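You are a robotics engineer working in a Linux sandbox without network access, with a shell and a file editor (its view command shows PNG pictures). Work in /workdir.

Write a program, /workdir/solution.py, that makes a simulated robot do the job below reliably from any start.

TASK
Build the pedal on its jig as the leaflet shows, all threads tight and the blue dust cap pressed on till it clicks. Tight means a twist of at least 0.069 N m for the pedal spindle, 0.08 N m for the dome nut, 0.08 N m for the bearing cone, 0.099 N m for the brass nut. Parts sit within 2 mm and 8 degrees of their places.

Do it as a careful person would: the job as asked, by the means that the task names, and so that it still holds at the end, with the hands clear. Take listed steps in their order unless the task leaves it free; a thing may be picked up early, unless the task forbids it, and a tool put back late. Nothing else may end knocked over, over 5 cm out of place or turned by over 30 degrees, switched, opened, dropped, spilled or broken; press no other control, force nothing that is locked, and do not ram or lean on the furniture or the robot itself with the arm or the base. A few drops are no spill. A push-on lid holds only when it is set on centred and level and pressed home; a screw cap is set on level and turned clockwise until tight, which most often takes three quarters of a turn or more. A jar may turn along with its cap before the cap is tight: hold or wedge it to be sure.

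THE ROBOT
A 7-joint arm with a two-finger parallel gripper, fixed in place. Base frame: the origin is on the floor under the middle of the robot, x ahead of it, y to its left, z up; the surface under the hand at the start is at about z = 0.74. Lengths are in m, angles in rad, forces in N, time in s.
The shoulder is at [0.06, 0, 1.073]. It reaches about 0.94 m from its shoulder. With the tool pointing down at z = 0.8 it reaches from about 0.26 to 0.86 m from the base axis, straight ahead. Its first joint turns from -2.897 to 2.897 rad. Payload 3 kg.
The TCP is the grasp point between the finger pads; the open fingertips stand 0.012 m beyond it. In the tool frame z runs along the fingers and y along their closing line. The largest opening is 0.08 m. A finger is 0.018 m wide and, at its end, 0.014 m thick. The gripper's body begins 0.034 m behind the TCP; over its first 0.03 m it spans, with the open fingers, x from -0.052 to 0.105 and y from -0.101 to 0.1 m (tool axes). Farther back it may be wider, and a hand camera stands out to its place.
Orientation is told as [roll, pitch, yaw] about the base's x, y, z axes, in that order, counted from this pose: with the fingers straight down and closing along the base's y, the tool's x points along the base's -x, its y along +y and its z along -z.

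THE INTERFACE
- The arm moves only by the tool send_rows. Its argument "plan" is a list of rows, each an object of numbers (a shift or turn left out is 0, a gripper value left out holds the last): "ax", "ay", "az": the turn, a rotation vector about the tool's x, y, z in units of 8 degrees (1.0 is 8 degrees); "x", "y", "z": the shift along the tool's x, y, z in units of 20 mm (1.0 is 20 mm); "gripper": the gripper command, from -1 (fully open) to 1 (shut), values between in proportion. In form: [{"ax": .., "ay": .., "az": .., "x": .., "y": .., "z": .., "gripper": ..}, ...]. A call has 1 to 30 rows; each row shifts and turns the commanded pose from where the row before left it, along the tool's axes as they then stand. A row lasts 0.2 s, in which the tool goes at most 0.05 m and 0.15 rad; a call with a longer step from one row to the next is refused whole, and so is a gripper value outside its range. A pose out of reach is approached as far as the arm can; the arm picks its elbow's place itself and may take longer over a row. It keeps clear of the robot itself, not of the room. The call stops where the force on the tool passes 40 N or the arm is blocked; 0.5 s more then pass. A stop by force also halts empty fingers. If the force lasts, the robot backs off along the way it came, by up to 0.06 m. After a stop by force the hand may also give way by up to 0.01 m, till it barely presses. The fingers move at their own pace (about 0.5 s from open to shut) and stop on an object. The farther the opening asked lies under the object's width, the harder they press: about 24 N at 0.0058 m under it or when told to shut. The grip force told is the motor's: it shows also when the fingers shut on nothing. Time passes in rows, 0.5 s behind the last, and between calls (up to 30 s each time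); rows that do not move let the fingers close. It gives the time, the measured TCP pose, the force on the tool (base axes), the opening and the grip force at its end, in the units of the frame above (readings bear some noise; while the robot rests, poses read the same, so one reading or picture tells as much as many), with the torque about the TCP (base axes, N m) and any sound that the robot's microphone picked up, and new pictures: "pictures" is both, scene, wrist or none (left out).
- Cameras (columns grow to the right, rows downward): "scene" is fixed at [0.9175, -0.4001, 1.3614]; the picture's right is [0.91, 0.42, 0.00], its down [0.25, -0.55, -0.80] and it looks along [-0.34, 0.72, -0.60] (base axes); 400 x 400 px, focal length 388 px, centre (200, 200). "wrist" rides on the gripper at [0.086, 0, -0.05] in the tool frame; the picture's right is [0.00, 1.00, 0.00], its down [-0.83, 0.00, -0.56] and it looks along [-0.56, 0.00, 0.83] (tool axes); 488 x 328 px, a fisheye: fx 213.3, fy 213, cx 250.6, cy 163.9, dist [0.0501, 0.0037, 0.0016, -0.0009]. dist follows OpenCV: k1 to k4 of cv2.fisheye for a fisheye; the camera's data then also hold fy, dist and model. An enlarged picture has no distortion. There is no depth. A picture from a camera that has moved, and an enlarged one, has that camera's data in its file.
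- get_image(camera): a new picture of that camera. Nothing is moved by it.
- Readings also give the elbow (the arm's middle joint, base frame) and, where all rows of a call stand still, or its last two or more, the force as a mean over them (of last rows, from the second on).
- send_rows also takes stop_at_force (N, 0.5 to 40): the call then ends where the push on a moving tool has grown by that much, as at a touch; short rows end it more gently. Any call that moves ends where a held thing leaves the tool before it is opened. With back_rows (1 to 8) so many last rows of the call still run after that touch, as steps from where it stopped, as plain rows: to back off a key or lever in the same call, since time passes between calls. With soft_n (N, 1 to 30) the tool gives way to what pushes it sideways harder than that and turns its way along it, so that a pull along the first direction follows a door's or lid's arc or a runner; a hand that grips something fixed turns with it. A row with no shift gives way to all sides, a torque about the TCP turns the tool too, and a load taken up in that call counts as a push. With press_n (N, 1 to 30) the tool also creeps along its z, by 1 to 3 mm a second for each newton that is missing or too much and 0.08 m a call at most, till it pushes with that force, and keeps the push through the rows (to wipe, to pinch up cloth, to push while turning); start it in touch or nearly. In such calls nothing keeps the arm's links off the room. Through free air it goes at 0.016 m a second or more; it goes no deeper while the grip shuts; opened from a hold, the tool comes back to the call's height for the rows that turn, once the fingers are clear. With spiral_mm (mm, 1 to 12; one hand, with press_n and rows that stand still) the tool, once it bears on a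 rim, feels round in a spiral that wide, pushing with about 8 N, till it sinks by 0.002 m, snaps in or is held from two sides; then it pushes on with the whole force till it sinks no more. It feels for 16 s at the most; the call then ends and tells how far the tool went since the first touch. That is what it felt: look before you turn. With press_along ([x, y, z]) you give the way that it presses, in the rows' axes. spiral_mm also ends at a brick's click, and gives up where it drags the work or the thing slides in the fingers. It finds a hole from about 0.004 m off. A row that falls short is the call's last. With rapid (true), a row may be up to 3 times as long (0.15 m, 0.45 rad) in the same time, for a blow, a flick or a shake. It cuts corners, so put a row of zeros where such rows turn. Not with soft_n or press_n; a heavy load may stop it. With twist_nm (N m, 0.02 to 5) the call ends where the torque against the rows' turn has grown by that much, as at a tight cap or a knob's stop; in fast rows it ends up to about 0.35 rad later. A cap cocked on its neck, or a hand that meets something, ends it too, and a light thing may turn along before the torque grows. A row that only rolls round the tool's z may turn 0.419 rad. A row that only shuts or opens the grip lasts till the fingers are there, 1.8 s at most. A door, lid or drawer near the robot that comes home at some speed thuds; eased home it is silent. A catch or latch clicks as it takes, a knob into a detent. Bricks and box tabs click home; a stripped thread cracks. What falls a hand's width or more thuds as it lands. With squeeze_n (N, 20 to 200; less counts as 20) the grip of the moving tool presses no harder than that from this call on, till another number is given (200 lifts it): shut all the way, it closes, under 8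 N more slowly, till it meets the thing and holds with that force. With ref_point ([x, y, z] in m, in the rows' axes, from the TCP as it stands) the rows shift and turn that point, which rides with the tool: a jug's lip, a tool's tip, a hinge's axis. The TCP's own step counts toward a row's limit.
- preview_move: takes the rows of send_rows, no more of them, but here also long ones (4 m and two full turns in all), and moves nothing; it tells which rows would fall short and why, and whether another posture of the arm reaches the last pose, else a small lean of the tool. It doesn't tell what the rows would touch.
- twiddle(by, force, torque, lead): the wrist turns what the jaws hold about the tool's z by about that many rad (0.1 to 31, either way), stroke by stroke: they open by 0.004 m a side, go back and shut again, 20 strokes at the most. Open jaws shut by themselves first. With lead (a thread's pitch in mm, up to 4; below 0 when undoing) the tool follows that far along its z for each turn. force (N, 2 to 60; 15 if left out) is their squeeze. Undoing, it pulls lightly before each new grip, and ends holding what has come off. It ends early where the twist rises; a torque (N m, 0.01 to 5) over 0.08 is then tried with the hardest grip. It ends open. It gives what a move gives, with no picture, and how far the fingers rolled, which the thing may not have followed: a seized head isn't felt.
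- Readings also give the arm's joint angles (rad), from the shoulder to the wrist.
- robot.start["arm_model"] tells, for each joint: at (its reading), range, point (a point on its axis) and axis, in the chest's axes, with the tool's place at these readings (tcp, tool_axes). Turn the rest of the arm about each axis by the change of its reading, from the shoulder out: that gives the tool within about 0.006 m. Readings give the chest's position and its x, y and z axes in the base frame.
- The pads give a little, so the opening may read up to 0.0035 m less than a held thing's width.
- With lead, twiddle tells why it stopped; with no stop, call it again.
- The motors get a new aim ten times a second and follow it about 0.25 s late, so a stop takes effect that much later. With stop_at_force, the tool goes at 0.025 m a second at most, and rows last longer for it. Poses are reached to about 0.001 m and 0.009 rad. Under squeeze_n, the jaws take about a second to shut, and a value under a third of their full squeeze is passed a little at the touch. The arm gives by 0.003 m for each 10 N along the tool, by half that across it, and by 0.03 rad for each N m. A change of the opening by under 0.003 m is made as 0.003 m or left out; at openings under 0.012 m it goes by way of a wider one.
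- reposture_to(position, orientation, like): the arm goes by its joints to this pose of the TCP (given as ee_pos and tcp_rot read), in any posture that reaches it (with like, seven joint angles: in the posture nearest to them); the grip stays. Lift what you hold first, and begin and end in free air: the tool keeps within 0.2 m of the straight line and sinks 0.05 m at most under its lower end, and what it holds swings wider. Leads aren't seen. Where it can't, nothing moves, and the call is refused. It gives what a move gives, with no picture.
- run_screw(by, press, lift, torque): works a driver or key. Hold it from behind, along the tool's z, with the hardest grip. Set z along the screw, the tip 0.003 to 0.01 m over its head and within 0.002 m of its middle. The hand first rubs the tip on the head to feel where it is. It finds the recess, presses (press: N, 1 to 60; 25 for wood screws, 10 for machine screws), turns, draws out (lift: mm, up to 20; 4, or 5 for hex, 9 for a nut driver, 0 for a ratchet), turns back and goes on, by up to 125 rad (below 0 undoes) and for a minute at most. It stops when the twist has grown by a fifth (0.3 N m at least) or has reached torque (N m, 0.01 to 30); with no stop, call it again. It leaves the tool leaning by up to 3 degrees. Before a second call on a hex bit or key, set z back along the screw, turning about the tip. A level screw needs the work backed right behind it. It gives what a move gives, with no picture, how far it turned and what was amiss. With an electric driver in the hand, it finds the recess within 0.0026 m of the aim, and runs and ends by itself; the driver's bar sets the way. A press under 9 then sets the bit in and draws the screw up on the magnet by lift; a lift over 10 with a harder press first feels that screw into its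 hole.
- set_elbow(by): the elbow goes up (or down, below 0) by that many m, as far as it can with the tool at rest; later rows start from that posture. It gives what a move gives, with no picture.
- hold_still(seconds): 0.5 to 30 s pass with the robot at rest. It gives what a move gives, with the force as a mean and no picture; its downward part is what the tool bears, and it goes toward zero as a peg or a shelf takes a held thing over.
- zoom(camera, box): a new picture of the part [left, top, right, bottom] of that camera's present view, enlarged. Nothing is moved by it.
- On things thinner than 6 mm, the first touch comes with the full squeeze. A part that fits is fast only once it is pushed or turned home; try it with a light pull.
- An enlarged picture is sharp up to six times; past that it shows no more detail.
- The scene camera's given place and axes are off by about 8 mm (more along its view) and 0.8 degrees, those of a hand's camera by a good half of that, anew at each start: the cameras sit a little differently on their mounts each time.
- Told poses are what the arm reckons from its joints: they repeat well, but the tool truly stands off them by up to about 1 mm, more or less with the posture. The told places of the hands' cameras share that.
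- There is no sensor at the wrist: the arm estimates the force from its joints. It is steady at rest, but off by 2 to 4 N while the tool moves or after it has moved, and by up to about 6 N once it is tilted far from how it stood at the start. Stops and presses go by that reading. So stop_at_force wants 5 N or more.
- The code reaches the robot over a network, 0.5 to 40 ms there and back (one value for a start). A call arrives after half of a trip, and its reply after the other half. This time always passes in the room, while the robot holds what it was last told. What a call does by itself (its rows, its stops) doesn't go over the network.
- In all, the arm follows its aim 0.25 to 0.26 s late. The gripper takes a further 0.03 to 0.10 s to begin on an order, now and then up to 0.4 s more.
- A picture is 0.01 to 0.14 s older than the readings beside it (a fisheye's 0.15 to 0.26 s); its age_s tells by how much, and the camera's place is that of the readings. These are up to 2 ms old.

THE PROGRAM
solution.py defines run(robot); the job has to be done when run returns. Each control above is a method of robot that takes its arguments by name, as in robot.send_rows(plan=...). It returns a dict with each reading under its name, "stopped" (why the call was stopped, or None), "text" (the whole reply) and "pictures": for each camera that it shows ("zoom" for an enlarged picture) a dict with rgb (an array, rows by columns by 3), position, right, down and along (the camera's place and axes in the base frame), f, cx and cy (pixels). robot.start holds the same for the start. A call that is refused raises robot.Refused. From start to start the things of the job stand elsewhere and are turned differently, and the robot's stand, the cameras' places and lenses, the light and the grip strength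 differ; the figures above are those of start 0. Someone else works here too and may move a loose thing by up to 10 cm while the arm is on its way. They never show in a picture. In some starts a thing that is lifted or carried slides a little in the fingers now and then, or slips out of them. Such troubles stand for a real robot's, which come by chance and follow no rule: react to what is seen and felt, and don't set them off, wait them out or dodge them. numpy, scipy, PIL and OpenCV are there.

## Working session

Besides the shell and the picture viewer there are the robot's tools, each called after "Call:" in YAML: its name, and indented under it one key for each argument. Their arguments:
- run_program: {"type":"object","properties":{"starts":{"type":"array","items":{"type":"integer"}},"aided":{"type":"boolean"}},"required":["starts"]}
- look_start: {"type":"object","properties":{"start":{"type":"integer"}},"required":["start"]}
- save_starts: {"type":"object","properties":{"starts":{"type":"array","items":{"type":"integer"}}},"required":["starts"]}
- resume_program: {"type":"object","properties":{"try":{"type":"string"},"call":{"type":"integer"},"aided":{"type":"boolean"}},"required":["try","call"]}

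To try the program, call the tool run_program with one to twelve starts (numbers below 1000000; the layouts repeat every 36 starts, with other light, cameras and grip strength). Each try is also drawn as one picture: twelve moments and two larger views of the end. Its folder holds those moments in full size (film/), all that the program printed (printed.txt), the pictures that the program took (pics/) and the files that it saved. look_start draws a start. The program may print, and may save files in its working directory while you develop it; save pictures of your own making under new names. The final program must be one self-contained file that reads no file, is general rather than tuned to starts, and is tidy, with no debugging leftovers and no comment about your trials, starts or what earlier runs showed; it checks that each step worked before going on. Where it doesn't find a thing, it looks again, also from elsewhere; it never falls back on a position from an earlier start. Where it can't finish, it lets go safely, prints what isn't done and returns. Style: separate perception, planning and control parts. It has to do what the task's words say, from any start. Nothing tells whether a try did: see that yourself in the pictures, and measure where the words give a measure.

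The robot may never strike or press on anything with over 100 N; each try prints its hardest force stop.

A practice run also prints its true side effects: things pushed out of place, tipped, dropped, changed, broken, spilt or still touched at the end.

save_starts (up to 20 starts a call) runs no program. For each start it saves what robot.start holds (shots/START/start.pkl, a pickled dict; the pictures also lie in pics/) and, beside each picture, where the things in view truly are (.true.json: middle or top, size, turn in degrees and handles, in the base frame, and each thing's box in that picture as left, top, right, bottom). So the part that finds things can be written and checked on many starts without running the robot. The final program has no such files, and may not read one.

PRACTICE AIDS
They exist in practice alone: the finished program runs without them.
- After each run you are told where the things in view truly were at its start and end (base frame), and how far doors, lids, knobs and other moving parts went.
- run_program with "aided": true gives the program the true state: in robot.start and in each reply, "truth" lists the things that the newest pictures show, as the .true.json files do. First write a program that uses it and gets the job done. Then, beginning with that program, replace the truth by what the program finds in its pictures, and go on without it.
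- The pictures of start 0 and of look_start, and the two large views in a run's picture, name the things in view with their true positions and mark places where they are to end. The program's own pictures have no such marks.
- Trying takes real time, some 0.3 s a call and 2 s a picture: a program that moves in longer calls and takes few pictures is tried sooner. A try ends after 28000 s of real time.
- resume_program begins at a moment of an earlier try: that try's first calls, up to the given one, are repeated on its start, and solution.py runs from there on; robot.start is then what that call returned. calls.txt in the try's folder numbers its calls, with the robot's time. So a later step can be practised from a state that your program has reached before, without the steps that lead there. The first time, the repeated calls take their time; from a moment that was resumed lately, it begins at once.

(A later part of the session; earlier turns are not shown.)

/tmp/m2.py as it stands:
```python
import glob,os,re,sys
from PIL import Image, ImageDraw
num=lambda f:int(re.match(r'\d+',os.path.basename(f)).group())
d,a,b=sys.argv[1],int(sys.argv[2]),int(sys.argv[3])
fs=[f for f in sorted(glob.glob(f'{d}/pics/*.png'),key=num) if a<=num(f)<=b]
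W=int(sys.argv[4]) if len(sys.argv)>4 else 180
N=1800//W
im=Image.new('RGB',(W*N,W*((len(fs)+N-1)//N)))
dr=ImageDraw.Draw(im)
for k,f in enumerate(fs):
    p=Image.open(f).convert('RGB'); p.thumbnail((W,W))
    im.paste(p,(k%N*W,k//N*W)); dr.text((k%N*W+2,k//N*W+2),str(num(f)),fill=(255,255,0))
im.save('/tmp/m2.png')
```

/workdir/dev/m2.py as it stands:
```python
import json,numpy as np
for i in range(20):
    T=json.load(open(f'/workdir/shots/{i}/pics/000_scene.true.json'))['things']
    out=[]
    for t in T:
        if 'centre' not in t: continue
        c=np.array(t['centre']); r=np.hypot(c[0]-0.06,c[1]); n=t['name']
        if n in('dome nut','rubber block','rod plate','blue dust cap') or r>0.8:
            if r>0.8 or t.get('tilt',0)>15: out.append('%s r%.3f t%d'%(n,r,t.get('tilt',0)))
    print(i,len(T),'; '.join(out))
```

Call:
run_program:
  starts: [744,745,746,747,748,749,750,751,752,753,754,755]
  aided: false

```text
start 744: the program ran to its end; ended at 1901 s after 998 calls; force stops 1, the hardest at 40 N; side effects: none; picture: runs/063_start744/film.png
truly, at the start (base frame, m): red seal ring middle [0.379, 0.437, 0.766], turned -49.0 degrees; ball cage middle [0.419, 0.392, 0.764], turned -49.0 degrees; ball cage middle [0.458, 0.346, 0.764], turned -49.0 degrees; rod plate middle [0.344, 0.563, 0.783], turned -56.0 degrees; pedal barrel middle [0.578, 0.477, 0.785], turned -49.0 degrees; rubber block middle [0.607, 0.252, 0.753], turned -29.0 degrees; amber reflector middle [0.721, 0.259, 0.779], turned -36.0 degrees; rubber block middle [0.925, 0.202, 0.754], turned 73.0 degrees; amber reflector middle [0.768, 0.224, 0.779], turned -36.0 degrees; cup plate middle [0.458, 0.426, 0.767], turned -49.0 degrees; cone washer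 middle [0.732, 0.176, 0.763], turned -36.0 degrees; pedal spindle middle [0.522, 0.541, 0.816], turned -49.0 degrees; dome nut middle [0.813, 0.142, 0.756], turned 169.0 degrees; bearing cone middle [0.685, 0.21, 0.766], turned -36.0 degrees; brass nut middle [0.779, 0.142, 0.763], turned -36.0 degrees; blue dust cap middle [0.574, 0.159, 0.754], turned -134.0 degrees
truly, at the end (base frame, m): rod plate middle [0.647, 0.35, 0.843], turned -45.0 degrees; pedal barrel middle [0.647, 0.35, 0.842], turned -11.0 degrees; rubber block middle [0.623, 0.373, 0.842], turned 135.0 degrees; amber reflector middle [0.677, 0.32, 0.846], turned -45.0 degrees; rubber block middle [0.67, 0.327, 0.842], turned -45.0 degrees; cup plate middle [0.647, 0.35, 0.88], turned -46.0 degrees; dome nut middle [0.626, 0.372, 0.886], turned 96.0 degrees; dome nut middle [0.668, 0.329, 0.886], turned 4.0 degrees; blue dust cap middle [0.647, 0.35, 0.894], turned -36.0 degrees; pedal leaflet middle [0.765, 0.57, 0.873], turned -51.0 degrees; steel parts board middle [0.49, 0.453, 0.754], turned -49.0 degrees; rubber parts board middle [0.756, 0.208, 0.753], turned -36.0 degrees
The pedal is built.

start 745: the program ran to its end; ended at 1873 s after 1061 calls; force stops 0; side effects: pedal dust cap is still touched; picture: runs/063_start745/film.png
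truly, at the start (base frame, m): red seal ring middle [0.177, 0.588, 0.766], turned -45.0 degrees; ball cage middle [0.22, 0.545, 0.764], turned -45.0 degrees; ball cage middle [0.262, 0.503, 0.764], turned -45.0 degrees; rod plate middle [0.213, 0.712, 0.783], turned 60.0 degrees; pedal barrel middle [0.373, 0.641, 0.785], turned -45.0 degrees; rubber block middle [0.489, 0.255, 0.785], turned 130.0 degrees; amber reflector middle [0.505, 0.409, 0.779], turned -53.0 degrees; rubber block middle [0.388, 0.421, 0.775], turned -3.0 degrees; amber reflector middle [0.54, 0.363, 0.779], turned -53.0 degrees; cup plate middle [0.257, 0.582, 0.767], turned -45.0 degrees; cone washer middle [0.492, 0.327, 0.763], turned -53.0 degrees; pedal spindle middle [0.313, 0.701, 0.816], turned -45.0 degrees; dome nut middle [0.286, 0.441, 0.746], turned -83.0 degrees; bearing cone middle [0.457, 0.373, 0.766], turned -53.0 degrees; brass nut middle [0.527, 0.28, 0.763], turned -53.0 degrees; blue dust cap middle [0.662, 0.301, 0.754], turned -126.0 degrees
truly, at the end (base frame, m): red seal ring middle [0.434, 0.492, 0.798], turned -76.0 degrees; ball cage middle [0.435, 0.492, 0.882], turned -45.0 degrees; rod plate middle [0.435, 0.492, 0.843], turned -47.0 degrees; pedal barrel middle [0.435, 0.492, 0.842], turned -13.0 degrees; rubber block middle [0.412, 0.516, 0.842], turned 132.0 degrees; rubber block middle [0.458, 0.467, 0.842], turned -47.0 degrees; amber reflector middle [0.406, 0.524, 0.846], turned -48.0 degrees; cup plate middle [0.435, 0.492, 0.88], turned -48.0 degrees; cone washer middle [0.435, 0.491, 0.896], turned -116.0 degrees; dome nut middle [0.415, 0.514, 0.886], turned 122.0 degrees; dome nut middle [0.456, 0.47, 0.886], turned 56.0 degrees; bearing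 cone middle [0.435, 0.491, 0.888], turned 37.0 degrees; brass nut middle [0.435, 0.491, 0.9], turned -114.0 degrees; blue dust cap middle [0.272, 0.675, 1.07], turned 63.0 degrees; steel parts board middle [0.286, 0.612, 0.754], turned -45.0 degrees; folded yellow t-shirt middle [0.053, 0.824, 0.771], turned -44.0 degrees
Stopped: there is no place to look from.
Not done: cap.

start 746: the program ran to its end; ended at 1504 s after 831 calls; force stops 0; side effects: none; picture: runs/063_start746/film.png
truly, at the start (base frame, m): red seal ring middle [0.391, 0.536, 0.766], turned -49.0 degrees; rod plate middle [0.391, 0.637, 0.784], turned -51.0 degrees; pedal barrel middle [0.589, 0.577, 0.785], turned -49.0 degrees; rubber block middle [0.597, 0.34, 0.775], turned -151.0 degrees; amber reflector middle [0.73, 0.339, 0.779], turned -48.0 degrees; rubber block middle [0.703, 0.109, 0.775], turned -142.0 degrees; amber reflector middle [0.769, 0.296, 0.779], turned -48.0 degrees; cup plate middle [0.47, 0.526, 0.767], turned -49.0 degrees; cone washer middle [0.724, 0.256, 0.763], turned -48.0 degrees; pedal spindle middle [0.533, 0.641, 0.816], turned -49.0 degrees; dome nut middle [0.813, 0.148, 0.746], turned -147.0 degrees; dome nut middle [0.627, 0.281, 0.756], turned 73.0 degrees; bearing cone middle [0.685, 0.299, 0.766], turned -48.0 degrees; brass nut middle [0.763, 0.213, 0.763], turned -48.0 degrees; blue dust cap middle [0.56, 0.391, 0.754], turned -98.0 degrees
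truly, at the end (base frame, m): rod plate middle [0.647, 0.421, 0.843], turned -45.0 degrees; pedal barrel middle [0.647, 0.421, 0.842], turned 8.0 degrees; rubber block middle [0.671, 0.397, 0.842], turned -44.0 degrees; amber reflector middle [0.678, 0.39, 0.846], turned -44.0 degrees; rubber block middle [0.624, 0.444, 0.842], turned 136.0 degrees; cup plate middle [0.647, 0.421, 0.88], turned -46.0 degrees; dome nut middle [0.669, 0.399, 0.886], turned 62.0 degrees; dome nut middle [0.626, 0.442, 0.886], turned -4.0 degrees; blue dust cap middle [0.647, 0.421, 0.894], turned -22.0 degrees; steel parts board middle [0.501, 0.553, 0.754], turned -49.0 degrees; rubber parts board middle [0.754, 0.283, 0.753], turned -48.0 degrees; pedal leaflet middle [0.87, 0.593, 0.873], turned -40.0 degrees
The pedal is built.

start 747: the program ran to its end; ended at 1823 s after 961 calls; force stops 2, the hardest at 40 N; side effects: none; picture: runs/063_start747/film.png
truly, at the start (base frame, m): red seal ring middle [0.418, 0.465, 0.766], turned -47.0 degrees; ball cage middle [0.458, 0.421, 0.764], turned -47.0 degrees; ball cage middle [0.499, 0.377, 0.764], turned -47.0 degrees; rod plate middle [0.582, 0.276, 0.783], turned 21.0 degrees; pedal barrel middle [0.615, 0.511, 0.785], turned -47.0 degrees; rubber block middle [0.766, 0.437, 0.775], turned -119.0 degrees; amber reflector middle [0.812, 0.272, 0.779], turned -45.0 degrees; rubber block middle [0.656, 0.242, 0.775], turned 76.0 degrees; amber reflector middle [0.853, 0.231, 0.779], turned -45.0 degrees; cup plate middle [0.496, 0.456, 0.767], turned -47.0 degrees; pedal spindle middle [0.557, 0.574, 0.816], turned -47.0 degrees; dome nut middle [0.684, 0.424, 0.746], turned 2.0 degrees; bearing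 cone middle [0.77, 0.229, 0.766], turned -45.0 degrees; blue dust cap middle [0.849, 0.297, 0.764], turned 144.0 degrees
truly, at the end (base frame, m): rod plate middle [0.718, 0.35, 0.843], turned -45.0 degrees; pedal barrel middle [0.718, 0.35, 0.842], turned -3.0 degrees; rubber block middle [0.694, 0.373, 0.842], turned 135.0 degrees; rubber block middle [0.742, 0.327, 0.842], turned -43.0 degrees; amber reflector middle [0.687, 0.38, 0.846], turned -45.0 degrees; cup plate middle [0.718, 0.35, 0.88], turned -46.0 degrees; dome nut middle [0.697, 0.371, 0.886], turned 166.0 degrees; dome nut middle [0.739, 0.329, 0.886], turned 169.0 degrees; blue dust cap middle [0.718, 0.35, 0.894], turned -109.0 degrees; pedal leaflet middle [0.921, 0.513, 0.873], turned -43.0 degrees; steel parts board middle [0.527, 0.485, 0.754], turned -47.0 degrees; rubber parts board middle [0.839, 0.217, 0.753], turned -45.0 degrees
The pedal is built.

start 748: the program ran to its end; ended at 1686 s after 920 calls; force stops 0; side effects: none; picture: runs/063_start748/film.png
truly, at the start (base frame, m): red seal ring middle [0.344, 0.408, 0.766], turned -27.0 degrees; ball cage middle [0.397, 0.381, 0.764], turned -27.0 degrees; ball cage middle [0.451, 0.354, 0.764], turned -27.0 degrees; rod plate middle [0.276, 0.366, 0.783], turned -46.0 degrees; pedal barrel middle [0.513, 0.519, 0.785], turned -27.0 degrees; rubber block middle [0.669, -0.037, 0.775], turned -80.0 degrees; amber reflector middle [0.734, 0.216, 0.779], turned -44.0 degrees; rubber block middle [0.505, 0.229, 0.775], turned -47.0 degrees; amber reflector middle [0.776, 0.176, 0.779], turned -44.0 degrees; cup plate middle [0.421, 0.427, 0.767], turned -27.0 degrees; pedal spindle middle [0.437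, 0.558, 0.816], turned -27.0 degrees; bearing cone middle [0.692, 0.173, 0.766], turned -44.0 degrees; blue dust cap middle [0.581, 0.246, 0.754], turned 56.0 degrees
truly, at the end (base frame, m): rod plate middle [0.612, 0.315, 0.843], turned -46.0 degrees; pedal barrel middle [0.612, 0.315, 0.842], turned 1.0 degrees; rubber block middle [0.588, 0.338, 0.842], turned 136.0 degrees; rubber block middle [0.636, 0.291, 0.842], turned -45.0 degrees; amber reflector middle [0.581, 0.345, 0.846], turned -44.0 degrees; cup plate middle [0.612, 0.315, 0.88], turned -46.0 degrees; dome nut middle [0.633, 0.293, 0.886], turned -112.0 degrees; dome nut middle [0.591, 0.336, 0.886], turned 47.0 degrees; blue dust cap middle [0.612, 0.315, 0.894], turned 147.0 degrees; steel parts board middle [0.44, 0.465, 0.754], turned -27.0 degrees; pedal leaflet middle [0.865, 0.448, 0.873], turned -45.0 degrees; rubber parts board middle [0.762, 0.162, 0.753], turned -44.0 degrees
The pedal is built.

start 749: the program ran to its end; ended at 1553 s after 836 calls; force stops 0; side effects: none; picture: runs/063_start749/film.png
truly, at the start (base frame, m): red seal ring middle [0.384, 0.434, 0.766], turned -45.0 degrees; ball cage middle [0.426, 0.391, 0.764], turned -45.0 degrees; ball cage middle [0.468, 0.349, 0.764], turned -45.0 degrees; rod plate middle [0.598, 0.27, 0.783], turned 10.0 degrees; pedal barrel middle [0.579, 0.487, 0.785], turned -45.0 degrees; rubber block middle [0.486, 0.248, 0.775], turned 16.0 degrees; amber reflector middle [0.743, 0.162, 0.779], turned -38.0 degrees; rubber block middle [0.892, 0.117, 0.785], turned 54.0 degrees; amber reflector middle [0.789, 0.126, 0.779], turned -38.0 degrees; cup plate middle [0.463, 0.428, 0.767], turned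 -45.0 degrees; cone washer middle [0.751, 0.078, 0.763], turned -38.0 degrees; pedal spindle middle [0.519, 0.547, 0.816], turned -45.0 degrees; dome nut middle [0.812, 0.225, 0.756], turned -10.0 degrees; bearing cone middle [0.706, 0.114, 0.766], turned -38.0 degrees; brass nut middle [0.797, 0.043, 0.763], turned -38.0 degrees; blue dust cap middle [0.641, 0.199, 0.754], turned -103.0 degrees
truly, at the end (base frame, m): rod plate middle [0.683, 0.314, 0.843], turned -44.0 degrees; pedal barrel middle [0.682, 0.314, 0.842], turned 0.0 degrees; rubber block middle [0.707, 0.292, 0.842], turned -43.0 degrees; amber reflector middle [0.714, 0.285, 0.846], turned -43.0 degrees; rubber block middle [0.659, 0.338, 0.842], turned 135.0 degrees; cup plate middle [0.683, 0.314, 0.88], turned -45.0 degrees; dome nut middle [0.704, 0.294, 0.886], turned 71.0 degrees; dome nut middle [0.661, 0.335, 0.886], turned -134.0 degrees; blue dust cap middle [0.683, 0.314, 0.894], turned -25.0 degrees; pedal leaflet middle [0.827, 0.56, 0.873], turned -29.0 degrees; steel parts board middle [0.493, 0.457, 0.754], turned -45.0 degrees; rubber parts board middle [0.776, 0.11, 0.753], turned -38.0 degrees
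The pedal is built.

start 750: the program ran to its end; ended at 1724 s after 951 calls; force stops 0; side effects: none; picture: runs/063_start750/film.png
truly, at the start (base frame, m): red seal ring middle [0.4, 0.442, 0.766], turned -45.0 degrees; ball cage middle [0.443, 0.4, 0.764], turned -45.0 degrees; ball cage middle [0.486, 0.358, 0.764], turned -45.0 degrees; rod plate middle [0.432, 0.574, 0.784], turned -50.0 degrees; pedal barrel middle [0.595, 0.497, 0.785], turned -45.0 degrees; rubber block middle [0.695, 0.05, 0.775], turned -48.0 degrees; amber reflector middle [0.767, 0.253, 0.779], turned -51.0 degrees; rubber block middle [0.577, 0.252, 0.775], turned 133.0 degrees; amber reflector middle [0.803, 0.208, 0.779], turned -51.0 degrees; cup plate middle [0.48, 0.437, 0.767], turned -45.0 degrees; cone washer middle [0.757, 0.17, 0.763], turned -51.0 degrees; pedal spindle middle [0.535, 0.557, 0.816], turned -45.0 degrees; dome nut middle [0.634, 0.386, 0.756], turned -62.0 degrees; bearing cone middle [0.72, 0.215, 0.766], turned -51.0 degrees; brass nut middle [0.794, 0.125, 0.763], turned -51.0 degrees; blue dust cap middle [0.515, 0.267, 0.754], turned -120.0 degrees
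truly, at the end (base frame, m): rod plate middle [0.647, 0.35, 0.843], turned -46.0 degrees; pedal barrel middle [0.647, 0.35, 0.842], turned -2.0 degrees; rubber block middle [0.623, 0.374, 0.842], turned 136.0 degrees; rubber block middle [0.67, 0.326, 0.842], turned -47.0 degrees; amber reflector middle [0.616, 0.38, 0.846], turned -44.0 degrees; cup plate middle [0.647, 0.35, 0.88], turned -46.0 degrees; dome nut middle [0.668, 0.329, 0.886], turned 123.0 degrees; dome nut middle [0.626, 0.371, 0.886], turned -12.0 degrees; blue dust cap middle [0.647, 0.35, 0.894], turned -60.0 degrees; steel parts board middle [0.509, 0.467, 0.754], turned -45.0 degrees; pedal leaflet middle [0.875, 0.481, 0.873], turned -42.0 degrees; rubber parts board middle [0.788, 0.195, 0.753], turned -51.0 degrees
The pedal is built.

start 751: the program ran to its end; ended at 1726 s after 944 calls; force stops 0; side effects: none; picture: runs/063_start751/film.png
truly, at the start (base frame, m): red seal ring middle [0.448, 0.512, 0.766], turned -25.0 degrees; ball cage middle [0.503, 0.487, 0.764], turned -25.0 degrees; ball cage middle [0.557, 0.462, 0.764], turned -25.0 degrees; rod plate middle [0.564, 0.327, 0.783], turned -102.0 degrees; pedal barrel middle [0.612, 0.631, 0.785], turned -25.0 degrees; rubber block middle [0.659, 0.313, 0.775], turned 137.0 degrees; amber reflector middle [0.8, 0.269, 0.779], turned -45.0 degrees; rubber block middle [0.817, 0.435, 0.775], turned -35.0 degrees; amber reflector middle [0.841, 0.228, 0.779], turned -45.0 degrees; cup plate middle [0.524, 0.534, 0.767], turned -25.0 degrees; cone washer middle [0.799, 0.185, 0.763], turned -45.0 degrees; pedal spindle middle [0.535, 0.666, 0.816], turned -25.0 degrees; dome nut middle [0.696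, 0.298, 0.746], turned -51.0 degrees; dome nut middle [0.598, 0.268, 0.746], turned 94.0 degrees; bearing cone middle [0.758, 0.226, 0.766], turned -45.0 degrees; brass nut middle [0.84, 0.145, 0.763], turned -45.0 degrees
truly, at the end (base frame, m): rod plate middle [0.718, 0.421, 0.843], turned -46.0 degrees; pedal barrel middle [0.717, 0.421, 0.842], turned 25.0 degrees; rubber block middle [0.741, 0.397, 0.842], turned -45.0 degrees; amber reflector middle [0.748, 0.391, 0.846], turned -45.0 degrees; rubber block middle [0.694, 0.445, 0.842], turned 135.0 degrees; cup plate middle [0.718, 0.421, 0.88], turned -46.0 degrees; dome nut middle [0.697, 0.442, 0.886], turned -5.0 degrees; dome nut middle [0.739, 0.399, 0.886], turned -65.0 degrees; blue dust cap middle [0.718, 0.421, 0.894], turned -79.0 degrees; pedal leaflet middle [0.824, 0.67, 0.873], turned -43.0 degrees; steel parts board middle [0.542, 0.573, 0.754], turned -25.0 degrees; rubber parts board middle [0.827, 0.214, 0.753], turned -45.0 degrees
The pedal is built.

start 752: the program ran to its end; ended at 1809 s after 994 calls; force stops 0; side effects: none; picture: runs/063_start752/film.png
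truly, at the start (base frame, m): red seal ring middle [0.397, 0.393, 0.766], turned -53.0 degrees; ball cage middle [0.433, 0.345, 0.764], turned -53.0 degrees; ball cage middle [0.47, 0.298, 0.764], turned -53.0 degrees; rod plate middle [0.613, 0.148, 0.783], turned 47.0 degrees; pedal barrel middle [0.598, 0.419, 0.785], turned -53.0 degrees; rubber block middle [0.545, 0.239, 0.775], turned 45.0 degrees; amber reflector middle [0.74, 0.186, 0.779], turned -45.0 degrees; rubber block middle [0.92, 0.136, 0.775], turned -43.0 degrees; amber reflector middle [0.781, 0.145, 0.779], turned -45.0 degrees; cup plate middle [0.475, 0.377, 0.767], turned -53.0 degrees; cone washer middle [0.739, 0.103, 0.763], turned -45.0 degrees; pedal spindle middle [0.547, 0.487, 0.816], turned -53.0 degrees; dome nut middle [0.569, 0.057, 0.746], turned 109.0 degrees; bearing cone middle [0.698, 0.144, 0.766], turned -45.0 degrees; blue dust cap middle [0.677, 0.348, 0.754], turned -133.0 degrees; rubber parts board middle [0.767, 0.131, 0.753], turned -45.0 degrees
truly, at the end (base frame, m): rod plate middle [0.647, 0.28, 0.843], turned -45.0 degrees; pedal barrel middle [0.647, 0.28, 0.842], turned 6.0 degrees; rubber block middle [0.67, 0.256, 0.842], turned -45.0 degrees; amber reflector middle [0.677, 0.249, 0.846], turned -44.0 degrees; rubber block middle [0.623, 0.303, 0.842], turned 134.0 degrees; cup plate middle [0.647, 0.279, 0.88], turned -46.0 degrees; dome nut middle [0.668, 0.258, 0.886], turned -63.0 degrees; dome nut middle [0.625, 0.301, 0.886], turned 124.0 degrees; blue dust cap middle [0.647, 0.279, 0.894], turned -178.0 degrees; steel parts board middle [0.508, 0.402, 0.754], turned -53.0 degrees; pedal leaflet middle [0.885, 0.413, 0.873], turned -36.0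 degrees; rubber parts board middle [0.767, 0.131, 0.753], turned -45.0 degrees
The pedal is built.

start 753: the program ran to its end; ended at 1853 s after 1012 calls; force stops 0; side effects: none; picture: runs/063_start753/film.png
truly, at the start (base frame, m): red seal ring middle [0.335, 0.448, 0.766], turned -51.0 degrees; ball cage middle [0.372, 0.401, 0.764], turned -51.0 degrees; ball cage middle [0.41, 0.354, 0.764], turned -51.0 degrees; rod plate middle [0.585, 0.436, 0.783], turned 42.0 degrees; pedal barrel middle [0.534, 0.48, 0.785], turned -51.0 degrees; rubber block middle [0.685, 0.014, 0.775], turned 28.0 degrees; amber reflector middle [0.705, 0.221, 0.779], turned -45.0 degrees; rubber block middle [0.527, 0.233, 0.775], turned 110.0 degrees; amber reflector middle [0.746, 0.18, 0.779], turned -45.0 degrees; cup plate middle [0.413, 0.434, 0.767], turned -51.0 degrees; cone washer middle [0.704, 0.138, 0.763], turned -45.0 degrees; pedal spindle middle [0.481, 0.546, 0.816], turned -51.0 degrees; dome nut middle [0.897, 0.204, 0.746], turned -57.0 degrees; dome nut middle [0.837, 0.129, 0.746], turned -114.0 degrees; bearing cone middle [0.663, 0.179, 0.766], turned -45.0 degrees; brass nut middle [0.745, 0.097, 0.763], turned -45.0 degrees
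truly, at the end (base frame, m): rod plate middle [0.612, 0.315, 0.843], turned -46.0 degrees; pedal barrel middle [0.612, 0.315, 0.842], turned -8.0 degrees; rubber block middle [0.589, 0.339, 0.842], turned 135.0 degrees; amber reflector middle [0.642, 0.284, 0.846], turned -46.0 degrees; rubber block middle [0.635, 0.291, 0.842], turned -46.0 degrees; cup plate middle [0.612, 0.315, 0.88], turned -47.0 degrees; dome nut middle [0.591, 0.337, 0.886], turned 3.0 degrees; dome nut middle [0.633, 0.293, 0.886], turned 24.0 degrees; blue dust cap middle [0.612, 0.315, 0.894], turned 151.0 degrees; steel parts board middle [0.446, 0.46, 0.754], turned -51.0 degrees; pedal leaflet middle [0.778, 0.548, 0.873], turned -59.0 degrees; rubber parts board middle [0.733, 0.166, 0.753], turned -45.0 degrees
The pedal is built.

start 754: the program ran to its end; ended at 1991 s after 1060 calls; force stops 0; side effects: none; picture: runs/063_start754/film.png
truly, at the start (base frame, m): red seal ring middle [0.324, 0.366, 0.766], turned -48.0 degrees; ball cage middle [0.364, 0.321, 0.764], turned -48.0 degrees; ball cage middle [0.405, 0.277, 0.764], turned -48.0 degrees; rod plate middle [0.379, 0.493, 0.783], turned 24.0 degrees; pedal barrel middle [0.521, 0.41, 0.785], turned -48.0 degrees; rubber block middle [0.821, 0.315, 0.754], turned 17.0 degrees; amber reflector middle [0.705, 0.221, 0.779], turned -45.0 degrees; rubber block middle [0.892, 0.347, 0.775], turned 60.0 degrees; amber reflector middle [0.746, 0.18, 0.779], turned -45.0 degrees; cup plate middle [0.403, 0.356, 0.767], turned -48.0 degrees; cone washer middle [0.704, 0.138, 0.763], turned -45.0 degrees; pedal spindle middle [0.464, 0.473, 0.816], turned -48.0 degrees; dome nut middle [0.747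, 0.279, 0.756], turned 166.0 degrees; dome nut middle [0.615, 0.198, 0.746], turned 59.0 degrees; bearing cone middle [0.663, 0.179, 0.766], turned -45.0 degrees; brass nut middle [0.745, 0.097, 0.763], turned -45.0 degrees
truly, at the end (base frame, m): rod plate middle [0.612, 0.315, 0.843], turned -46.0 degrees; pedal barrel middle [0.612, 0.315, 0.842], turned -7.0 degrees; rubber block middle [0.636, 0.291, 0.842], turned -45.0 degrees; rubber block middle [0.589, 0.339, 0.842], turned 135.0 degrees; amber reflector middle [0.582, 0.347, 0.846], turned -45.0 degrees; cup plate middle [0.612, 0.315, 0.88], turned -47.0 degrees; dome nut middle [0.591, 0.337, 0.886], turned -11.0 degrees; dome nut middle [0.633, 0.294, 0.886], turned 6.0 degrees; blue dust cap middle [0.612, 0.315, 0.894], turned -122.0 degrees; steel parts board middle [0.434, 0.385, 0.754], turned -48.0 degrees; pedal leaflet middle [0.732, 0.557, 0.873], turned -40.0 degrees; rubber parts board middle [0.732, 0.166, 0.753], turned -45.0 degrees
The pedal is built.

start 755: the program ran to its end; ended at 1633 s after 864 calls; force stops 0; side effects: none; picture: runs/063_start755/film.png
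truly, at the start (base frame, m): red seal ring middle [0.427, 0.387, 0.766], turned -44.0 degrees; ball cage middle [0.47, 0.346, 0.764], turned -44.0 degrees; ball cage middle [0.514, 0.304, 0.764], turned -44.0 degrees; rod plate middle [0.357, 0.456, 0.783], turned 66.0 degrees; pedal barrel middle [0.621, 0.445, 0.785], turned -44.0 degrees; rubber block middle [0.637, 0.1, 0.775], turned -24.0 degrees; amber reflector middle [0.771, 0.223, 0.779], turned -38.0 degrees; rubber block middle [0.781, 0.357, 0.775], turned -102.0 degrees; amber reflector middle [0.817, 0.187, 0.779], turned -38.0 degrees; cup plate middle [0.506, 0.383, 0.767], turned -44.0 degrees; pedal spindle middle [0.56, 0.504, 0.816], turned -44.0 degrees; dome nut middle [0.596, 0.142, 0.746], turned 64.0 degrees; bearing cone middle [0.734, 0.175, 0.766], turned -38.0 degrees; blue dust cap middle [0.651, 0.299, 0.764], turned -53.0 degrees
truly, at the end (base frame, m): rod plate middle [0.682, 0.315, 0.843], turned -45.0 degrees; pedal barrel middle [0.682, 0.315, 0.842], turned 1.0 degrees; rubber block middle [0.706, 0.292, 0.842], turned -44.0 degrees; rubber block middle [0.658, 0.339, 0.842], turned 135.0 degrees; amber reflector middle [0.651, 0.346, 0.846], turned -45.0 degrees; cup plate middle [0.682, 0.315, 0.88], turned -46.0 degrees; dome nut middle [0.661, 0.336, 0.886], turned 54.0 degrees; dome nut middle [0.704, 0.294, 0.886], turned -55.0 degrees; blue dust cap middle [0.682, 0.315, 0.894], turned 48.0 degrees; steel parts board middle [0.535, 0.414, 0.754], turned -44.0 degrees; pedal leaflet middle [0.924, 0.46, 0.873], turned -49.0 degrees; rubber parts board middle [0.805, 0.171, 0.753], turned -38.0 degrees
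The pedal is built.
```

```bash
cd /workdir; cp solution.py dev/solution_063.py; cp -r src dev/src063; grep get_image runs/063_start745/calls.txt | awk '{printf "%s@%s ",$1,$2}'; echo; ls runs/063_start745/pics/*_wrist.png | sed 's/.*\///; s/_.*//' | sort -n | tr '\n' ' '
```

```text
1@0.0 4@3.4 8@7.2 11@9.6 15@13.0 22@16.6 31@20.4 820@1562.7 827@1566.3 836@1569.8 906@1702.8 913@1706.2 922@1709.7 929@1721.3 936@1725.0 945@1729.1 971@1773.5 978@1777.7 988@1782.9 1015@1834.9 1022@1838.3 1031@1842.0 1038@1853.3 1045@1857.8 1054@1862.0 
000 004 009 012 017 024 034 880 887 896 967 974 983 991 998 1007 1033 1040 1050 1078 1085 1094 1101 1108 1117 
```

View /workdir/runs/063_start745/film.png

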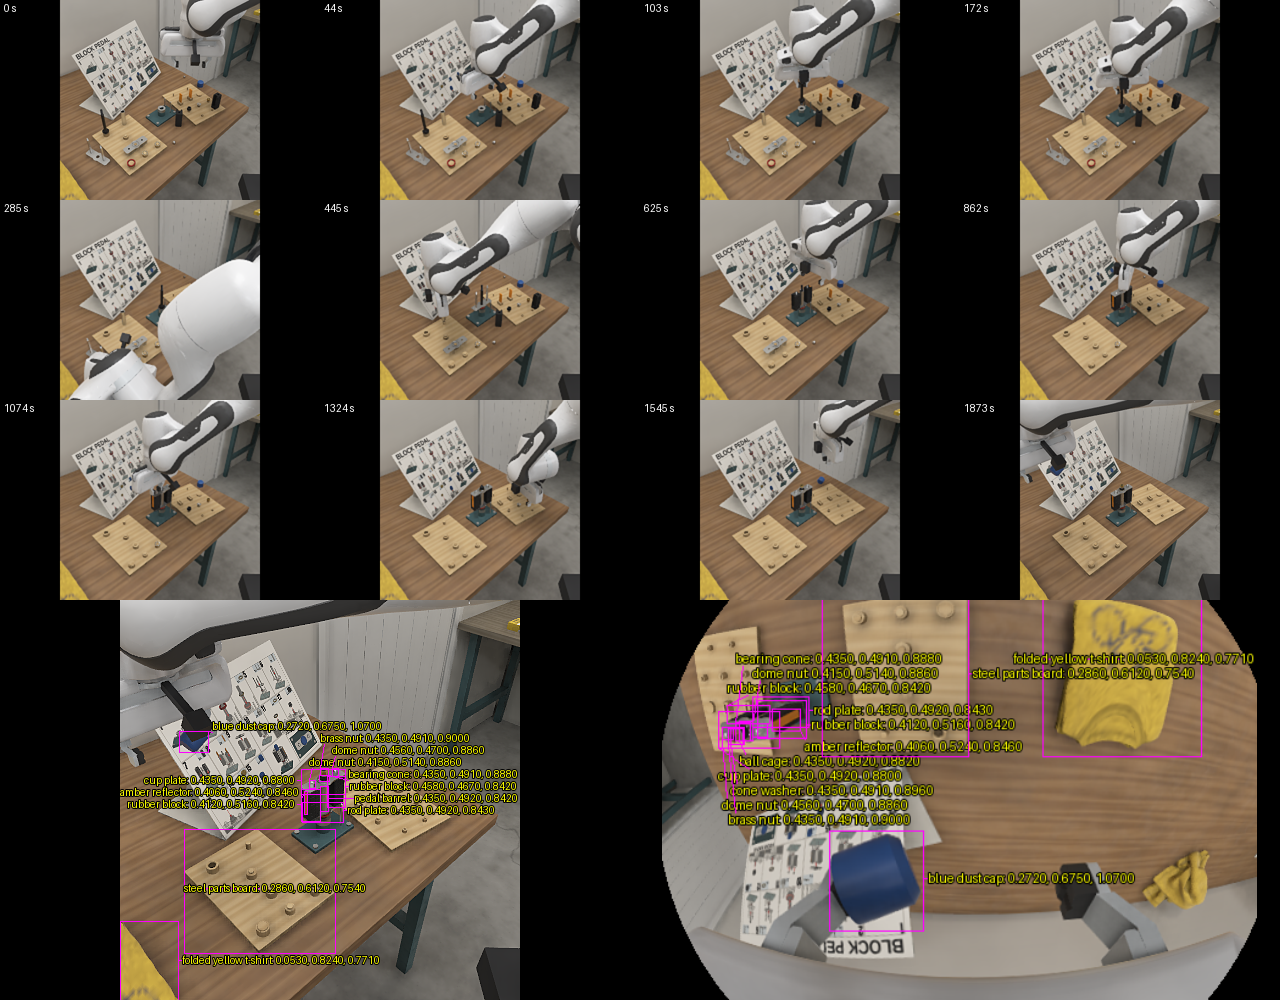

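```bash
cd /workdir && python3 /tmp/m2.py runs/063_start745 835 882 300; sed -n 780,821p runs/063_start745/calls.txt | awk '{printf "%s:%s:%s ", $1,$2,substr($4,1,1)}'; grep -n "'cap'" -A4 src/14_kinds.py | head -12
```

```text
780:1474.5:t 781:1478.0:s 782:1494.7:t 783:1499.0:s 784:1512.8:t 785:1513.9:s 786:1516.0:s 787:1517.1:h 788:1517.1:z 789:1519.7:s 790:1520.7:h 791:1520.7:z 792:1525.2:s 793:1526.3:h 794:1526.3:z 795:1531.0:s 796:1532.1:h 797:1532.1:z 798:1533.0:s 799:1534.0:h 800:1534.8:s 801:1535.8:h 802:1538.0:s 803:1539.0:h 804:1540.3:s 805:1541.7:s 806:1544.9:s 807:1545.9:h 808:1546.7:s 809:1548.1:s 810:1549.1:h 811:1549.2:z 812:1552.0:s 813:1553.0:h 814:1553.1:z 815:1556.5:s 816:1557.6:h 817:1557.6:z 818:1561.6:s 819:1562.7:h 820:1562.7:g 821:1562.8:z 91:    'cap': Kind(Shape().lathe([(15.5, 0), (15.5, 24.1), (12, 28.1)]).circle(14.05, 0).done(), BLUE, 0,
92-                [-Z, X], [(X, 31, [(0, 0, 19), (0, 0, 13), (0, 0, 7)])], squeeze=20, soft=True,
93-                makeshifts=[(Z, 28.1, [(0, 0, 14)])]),
94-}
95-JIG = Kind(jig_shape(), TEAL, 360)
--
101:         [('washer', 0, -40, 22), ('cone', -58, -40, 20), ('brass nut', 58, -40, 20), ('cap', 58, 20, 10),
102-          ('reflector', -57.5, 20.5, 10), ('reflector', 0.5, 20.5, 10), ('block', -48, 84, 10), ('block', 38, 83, 10),
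103-          ('dome nut', -30, -93, 18), ('dome nut', 30, -93, 18)])
104-BOARDS = (Kind(board_shape([((-61, -94), (12, 24), (9, 28)), ((-1, -94), (9, 22), (5.2, 25)),
105-                            ((59, -94), (9, 22), (5.2, 25)), ((-1, -42), (9, 24), (4.5, 28)),
```

View /tmp/m2.png

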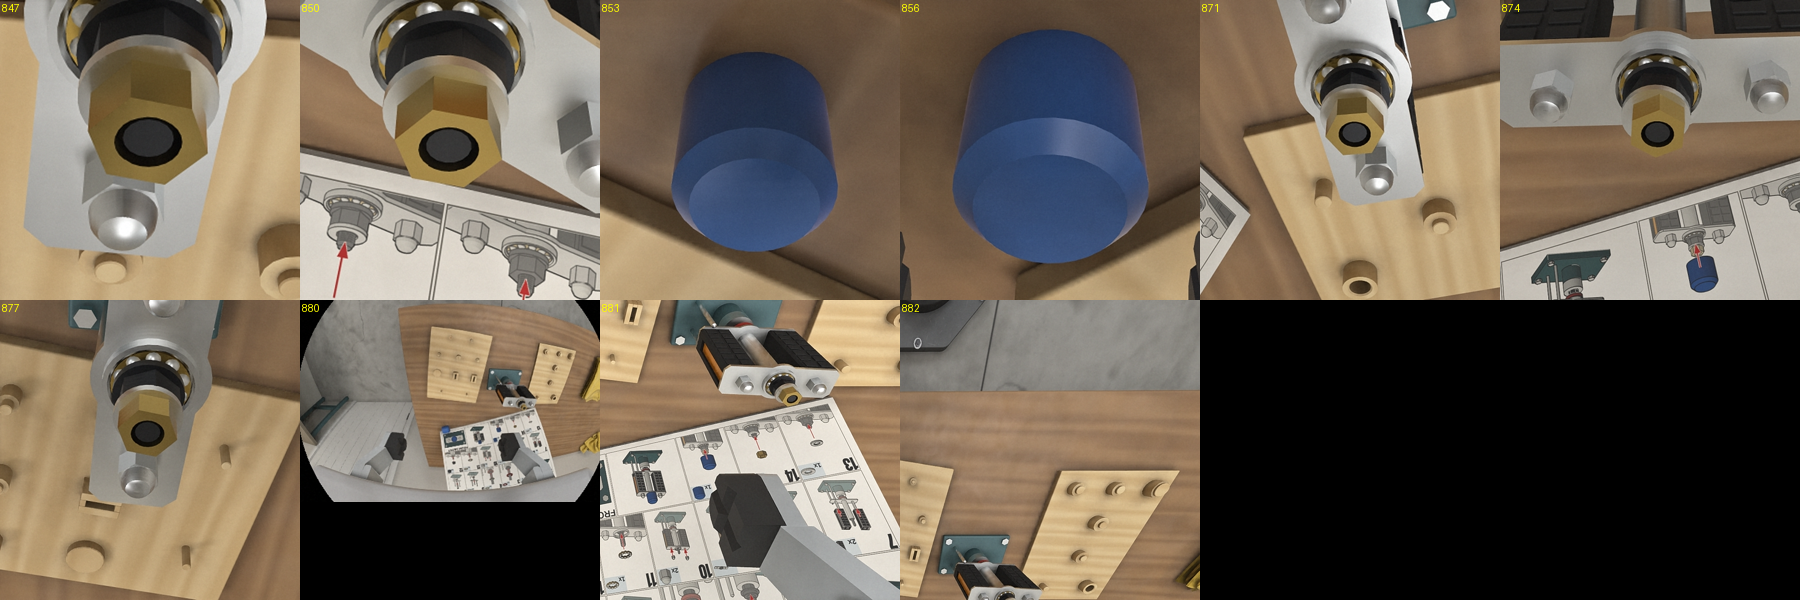

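```bash
cd /workdir && python3 /tmp/m2.py runs/063_start745 901 968 300; sed -n 838,907p runs/063_start745/calls.txt | awk '{printf "%s:%s:%s ", $1,$2,substr($4,1,1)}'; sed -n 1,60p src/14_kinds.py; grep -n makeshifts src/*.py; grep -h "plan transfer cap c[0-9.]* w28" runs/*/log.txt | wc -l; grep -l "plan transfer cap c[0-9.]* w28" runs/*/log.txt
```

```text
838:1569.9:z 839:1570.0:z 840:1570.1:z 841:1578.4:s 842:1579.4:h 843:1579.4:z 844:1580.7:s 845:1581.8:h 846:1581.8:z 847:1614.0:s 848:1615.1:h 849:1615.1:z 850:1616.0:s 851:1617.0:h 852:1619.5:s 853:1620.6:h 854:1621.7:s 855:1622.6:s 856:1624.2:s 857:1625.4:s 858:1628.2:s 859:1629.3:h 860:1629.3:z 861:1631.9:s 862:1633.0:h 863:1633.0:z 864:1635.4:s 865:1636.4:h 866:1636.5:z 867:1649.3:s 868:1650.3:h 869:1650.4:z 870:1653.4:s 871:1654.4:h 872:1654.4:z 873:1655.4:s 874:1656.4:h 875:1659.0:s 876:1660.0:h 877:1661.1:s 878:1662.1:s 879:1663.6:s 880:1664.8:s 881:1667.7:s 882:1668.7:h 883:1668.8:z 884:1671.3:s 885:1672.3:h 886:1672.4:z 887:1675.0:s 888:1679.0:r 889:1681.0:s 890:1682.0:h 891:1682.0:z 892:1683.6:s 893:1686.6:s 894:1687.6:h 895:1687.7:z 896:1690.5:s 897:1691.6:h 898:1691.6:z 899:1695.0:s 900:1696.0:h 901:1696.0:z 902:1698.7:s 903:1701.0:r 904:1701.7:s 905:1702.7:h 906:1702.8:g 907:1702.8:z 

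UNSEEN, WOOD, BOARD, METAL, BLACK, TEAL, BLUE, RED, AMBER, BRASS = range(10)


@dataclass(eq=False)
class Kind:
    """What there is to know about a sort of thing in order to find it and to take it."""

    shape: Shape
    colour: int
    period: int = 0         # degrees about its axis after which it looks the same; 0 if it is round
    rests: tuple = ()       # directions, other than its axis, that point up when it lies still
    pinches: tuple = ()     # closing line, width and contact points (mm) of each way to grip it; best first
    reversible: bool = False    # whether it works either way up
    squeeze: float = 200    # the hardest grip that it may get (N)
    soft: bool = False      # whether shut jaws would squash it
    give: float = 0         # the share of its width that it loses in a grip
    keyed: bool = False     # whether its holder sets its heading
    makeshifts: tuple = ()  # further pinches for when it has fallen between other things
    props: tuple = ()       # directions that point up when it has fallen onto its edge or against something
    marks: Shape = None     # of a part whose outline stays the same when it is turned over: what does change

    def orientations(self, step, ups=None):
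        """Its attitudes on a level surface, about `step` apart."""
        for up in ups or (Z, *self.rests, *self.props):
            on_end = abs(up[2]) == 1
            period = self.period * DEG if on_end else 2 * math.pi
            for share in steps(period, step)[1:]:
                yield rot(share * period * Z) @ turn_onto(up, Z)

    @property
    def slender(self):
        """Whether it is too thin to be stood on its end."""
        size = self.shape.high - self.shape.low
        return size.min() < 0.22 * size[2]

    def turns(self):
        """The turns about its axis that leave it looking the same."""
        return [Pose(R=rot(angle * DEG * Z)) for angle in range(0, 360, self.period or 15)]

    def twins(self):
        """The same with its reversals."""
        return self.turns + [pose.turned(math.pi * X, self.shape.centre) for pose in self.turns if self.reversible]

    def nearest_twin(self, pose, like):
        """Of the poses that look the same as `pose`, the one nearest to `like`."""
        pose = min((pose @ twin for twin in self.twins), key=lambda twin: twin.gap(like)[1])
        return pose if self.period else Pose(pose.p, turn_onto(like.R[:, 2], pose.R[:, 2]) @ like.R)

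    def nearest_rest(self, up):
        """The direction nearest to `up` (its own axes) that points up in one of its rests."""
        turns = [twin.R for twin in self.twins] + [rot(heading(up) * Z)] * (not self.period)
        return max((R @ unit(rest) for rest in (Z, *self.rests) for R in turns), key=lambda rest: rest @ up)


RING_PROPS = ((0.6, 0, 0.8), (0.92, 0, 0.39))
KINDS = {
src/14_kinds.py:20:    makeshifts: tuple = ()  # further pinches for when it has fallen between other things
src/14_kinds.py:62:                    makeshifts=[(X, 10.8, [(0, 0, 56), (0, 0, 83), (0, 0, 42)]), (X, 14, [(0, 0, 4)]),
src/14_kinds.py:70:                   makeshifts=[(X, 17, [(0, 0, 35), (0, 0, 68)]), (Z, 70, [(0, 0, 35)])]),
src/14_kinds.py:78:                      makeshifts=[(Y, 15.6, [(1.9, 0, 35), (1.9, 0, 55)]), (Z, 57.9, [(1.9, 0, 28.95)])]),
src/14_kinds.py:80:                      makeshifts=[(Y, 33.5, [(6, 0, 2)]), (Y, 28.2, [(22, 0, 2), (41, 0, 2)]),
src/14_kinds.py:84:                     makeshifts=[(Z, 12, [(0, 0, 6)])]),
src/14_kinds.py:86:                 makeshifts=[(Z, 12, [(0, 0, 6)])]),
src/14_kinds.py:90:                      makeshifts=[(Z, 7, [(0, 0, 3.5)])]),
src/14_kinds.py:93:                makeshifts=[(Z, 28.1, [(0, 0, 14)])]),
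src/44_grasp.py:52:    ranked = [*enumerate(kind.pinches), *enumerate(kind.makeshifts, 6)]
0
```

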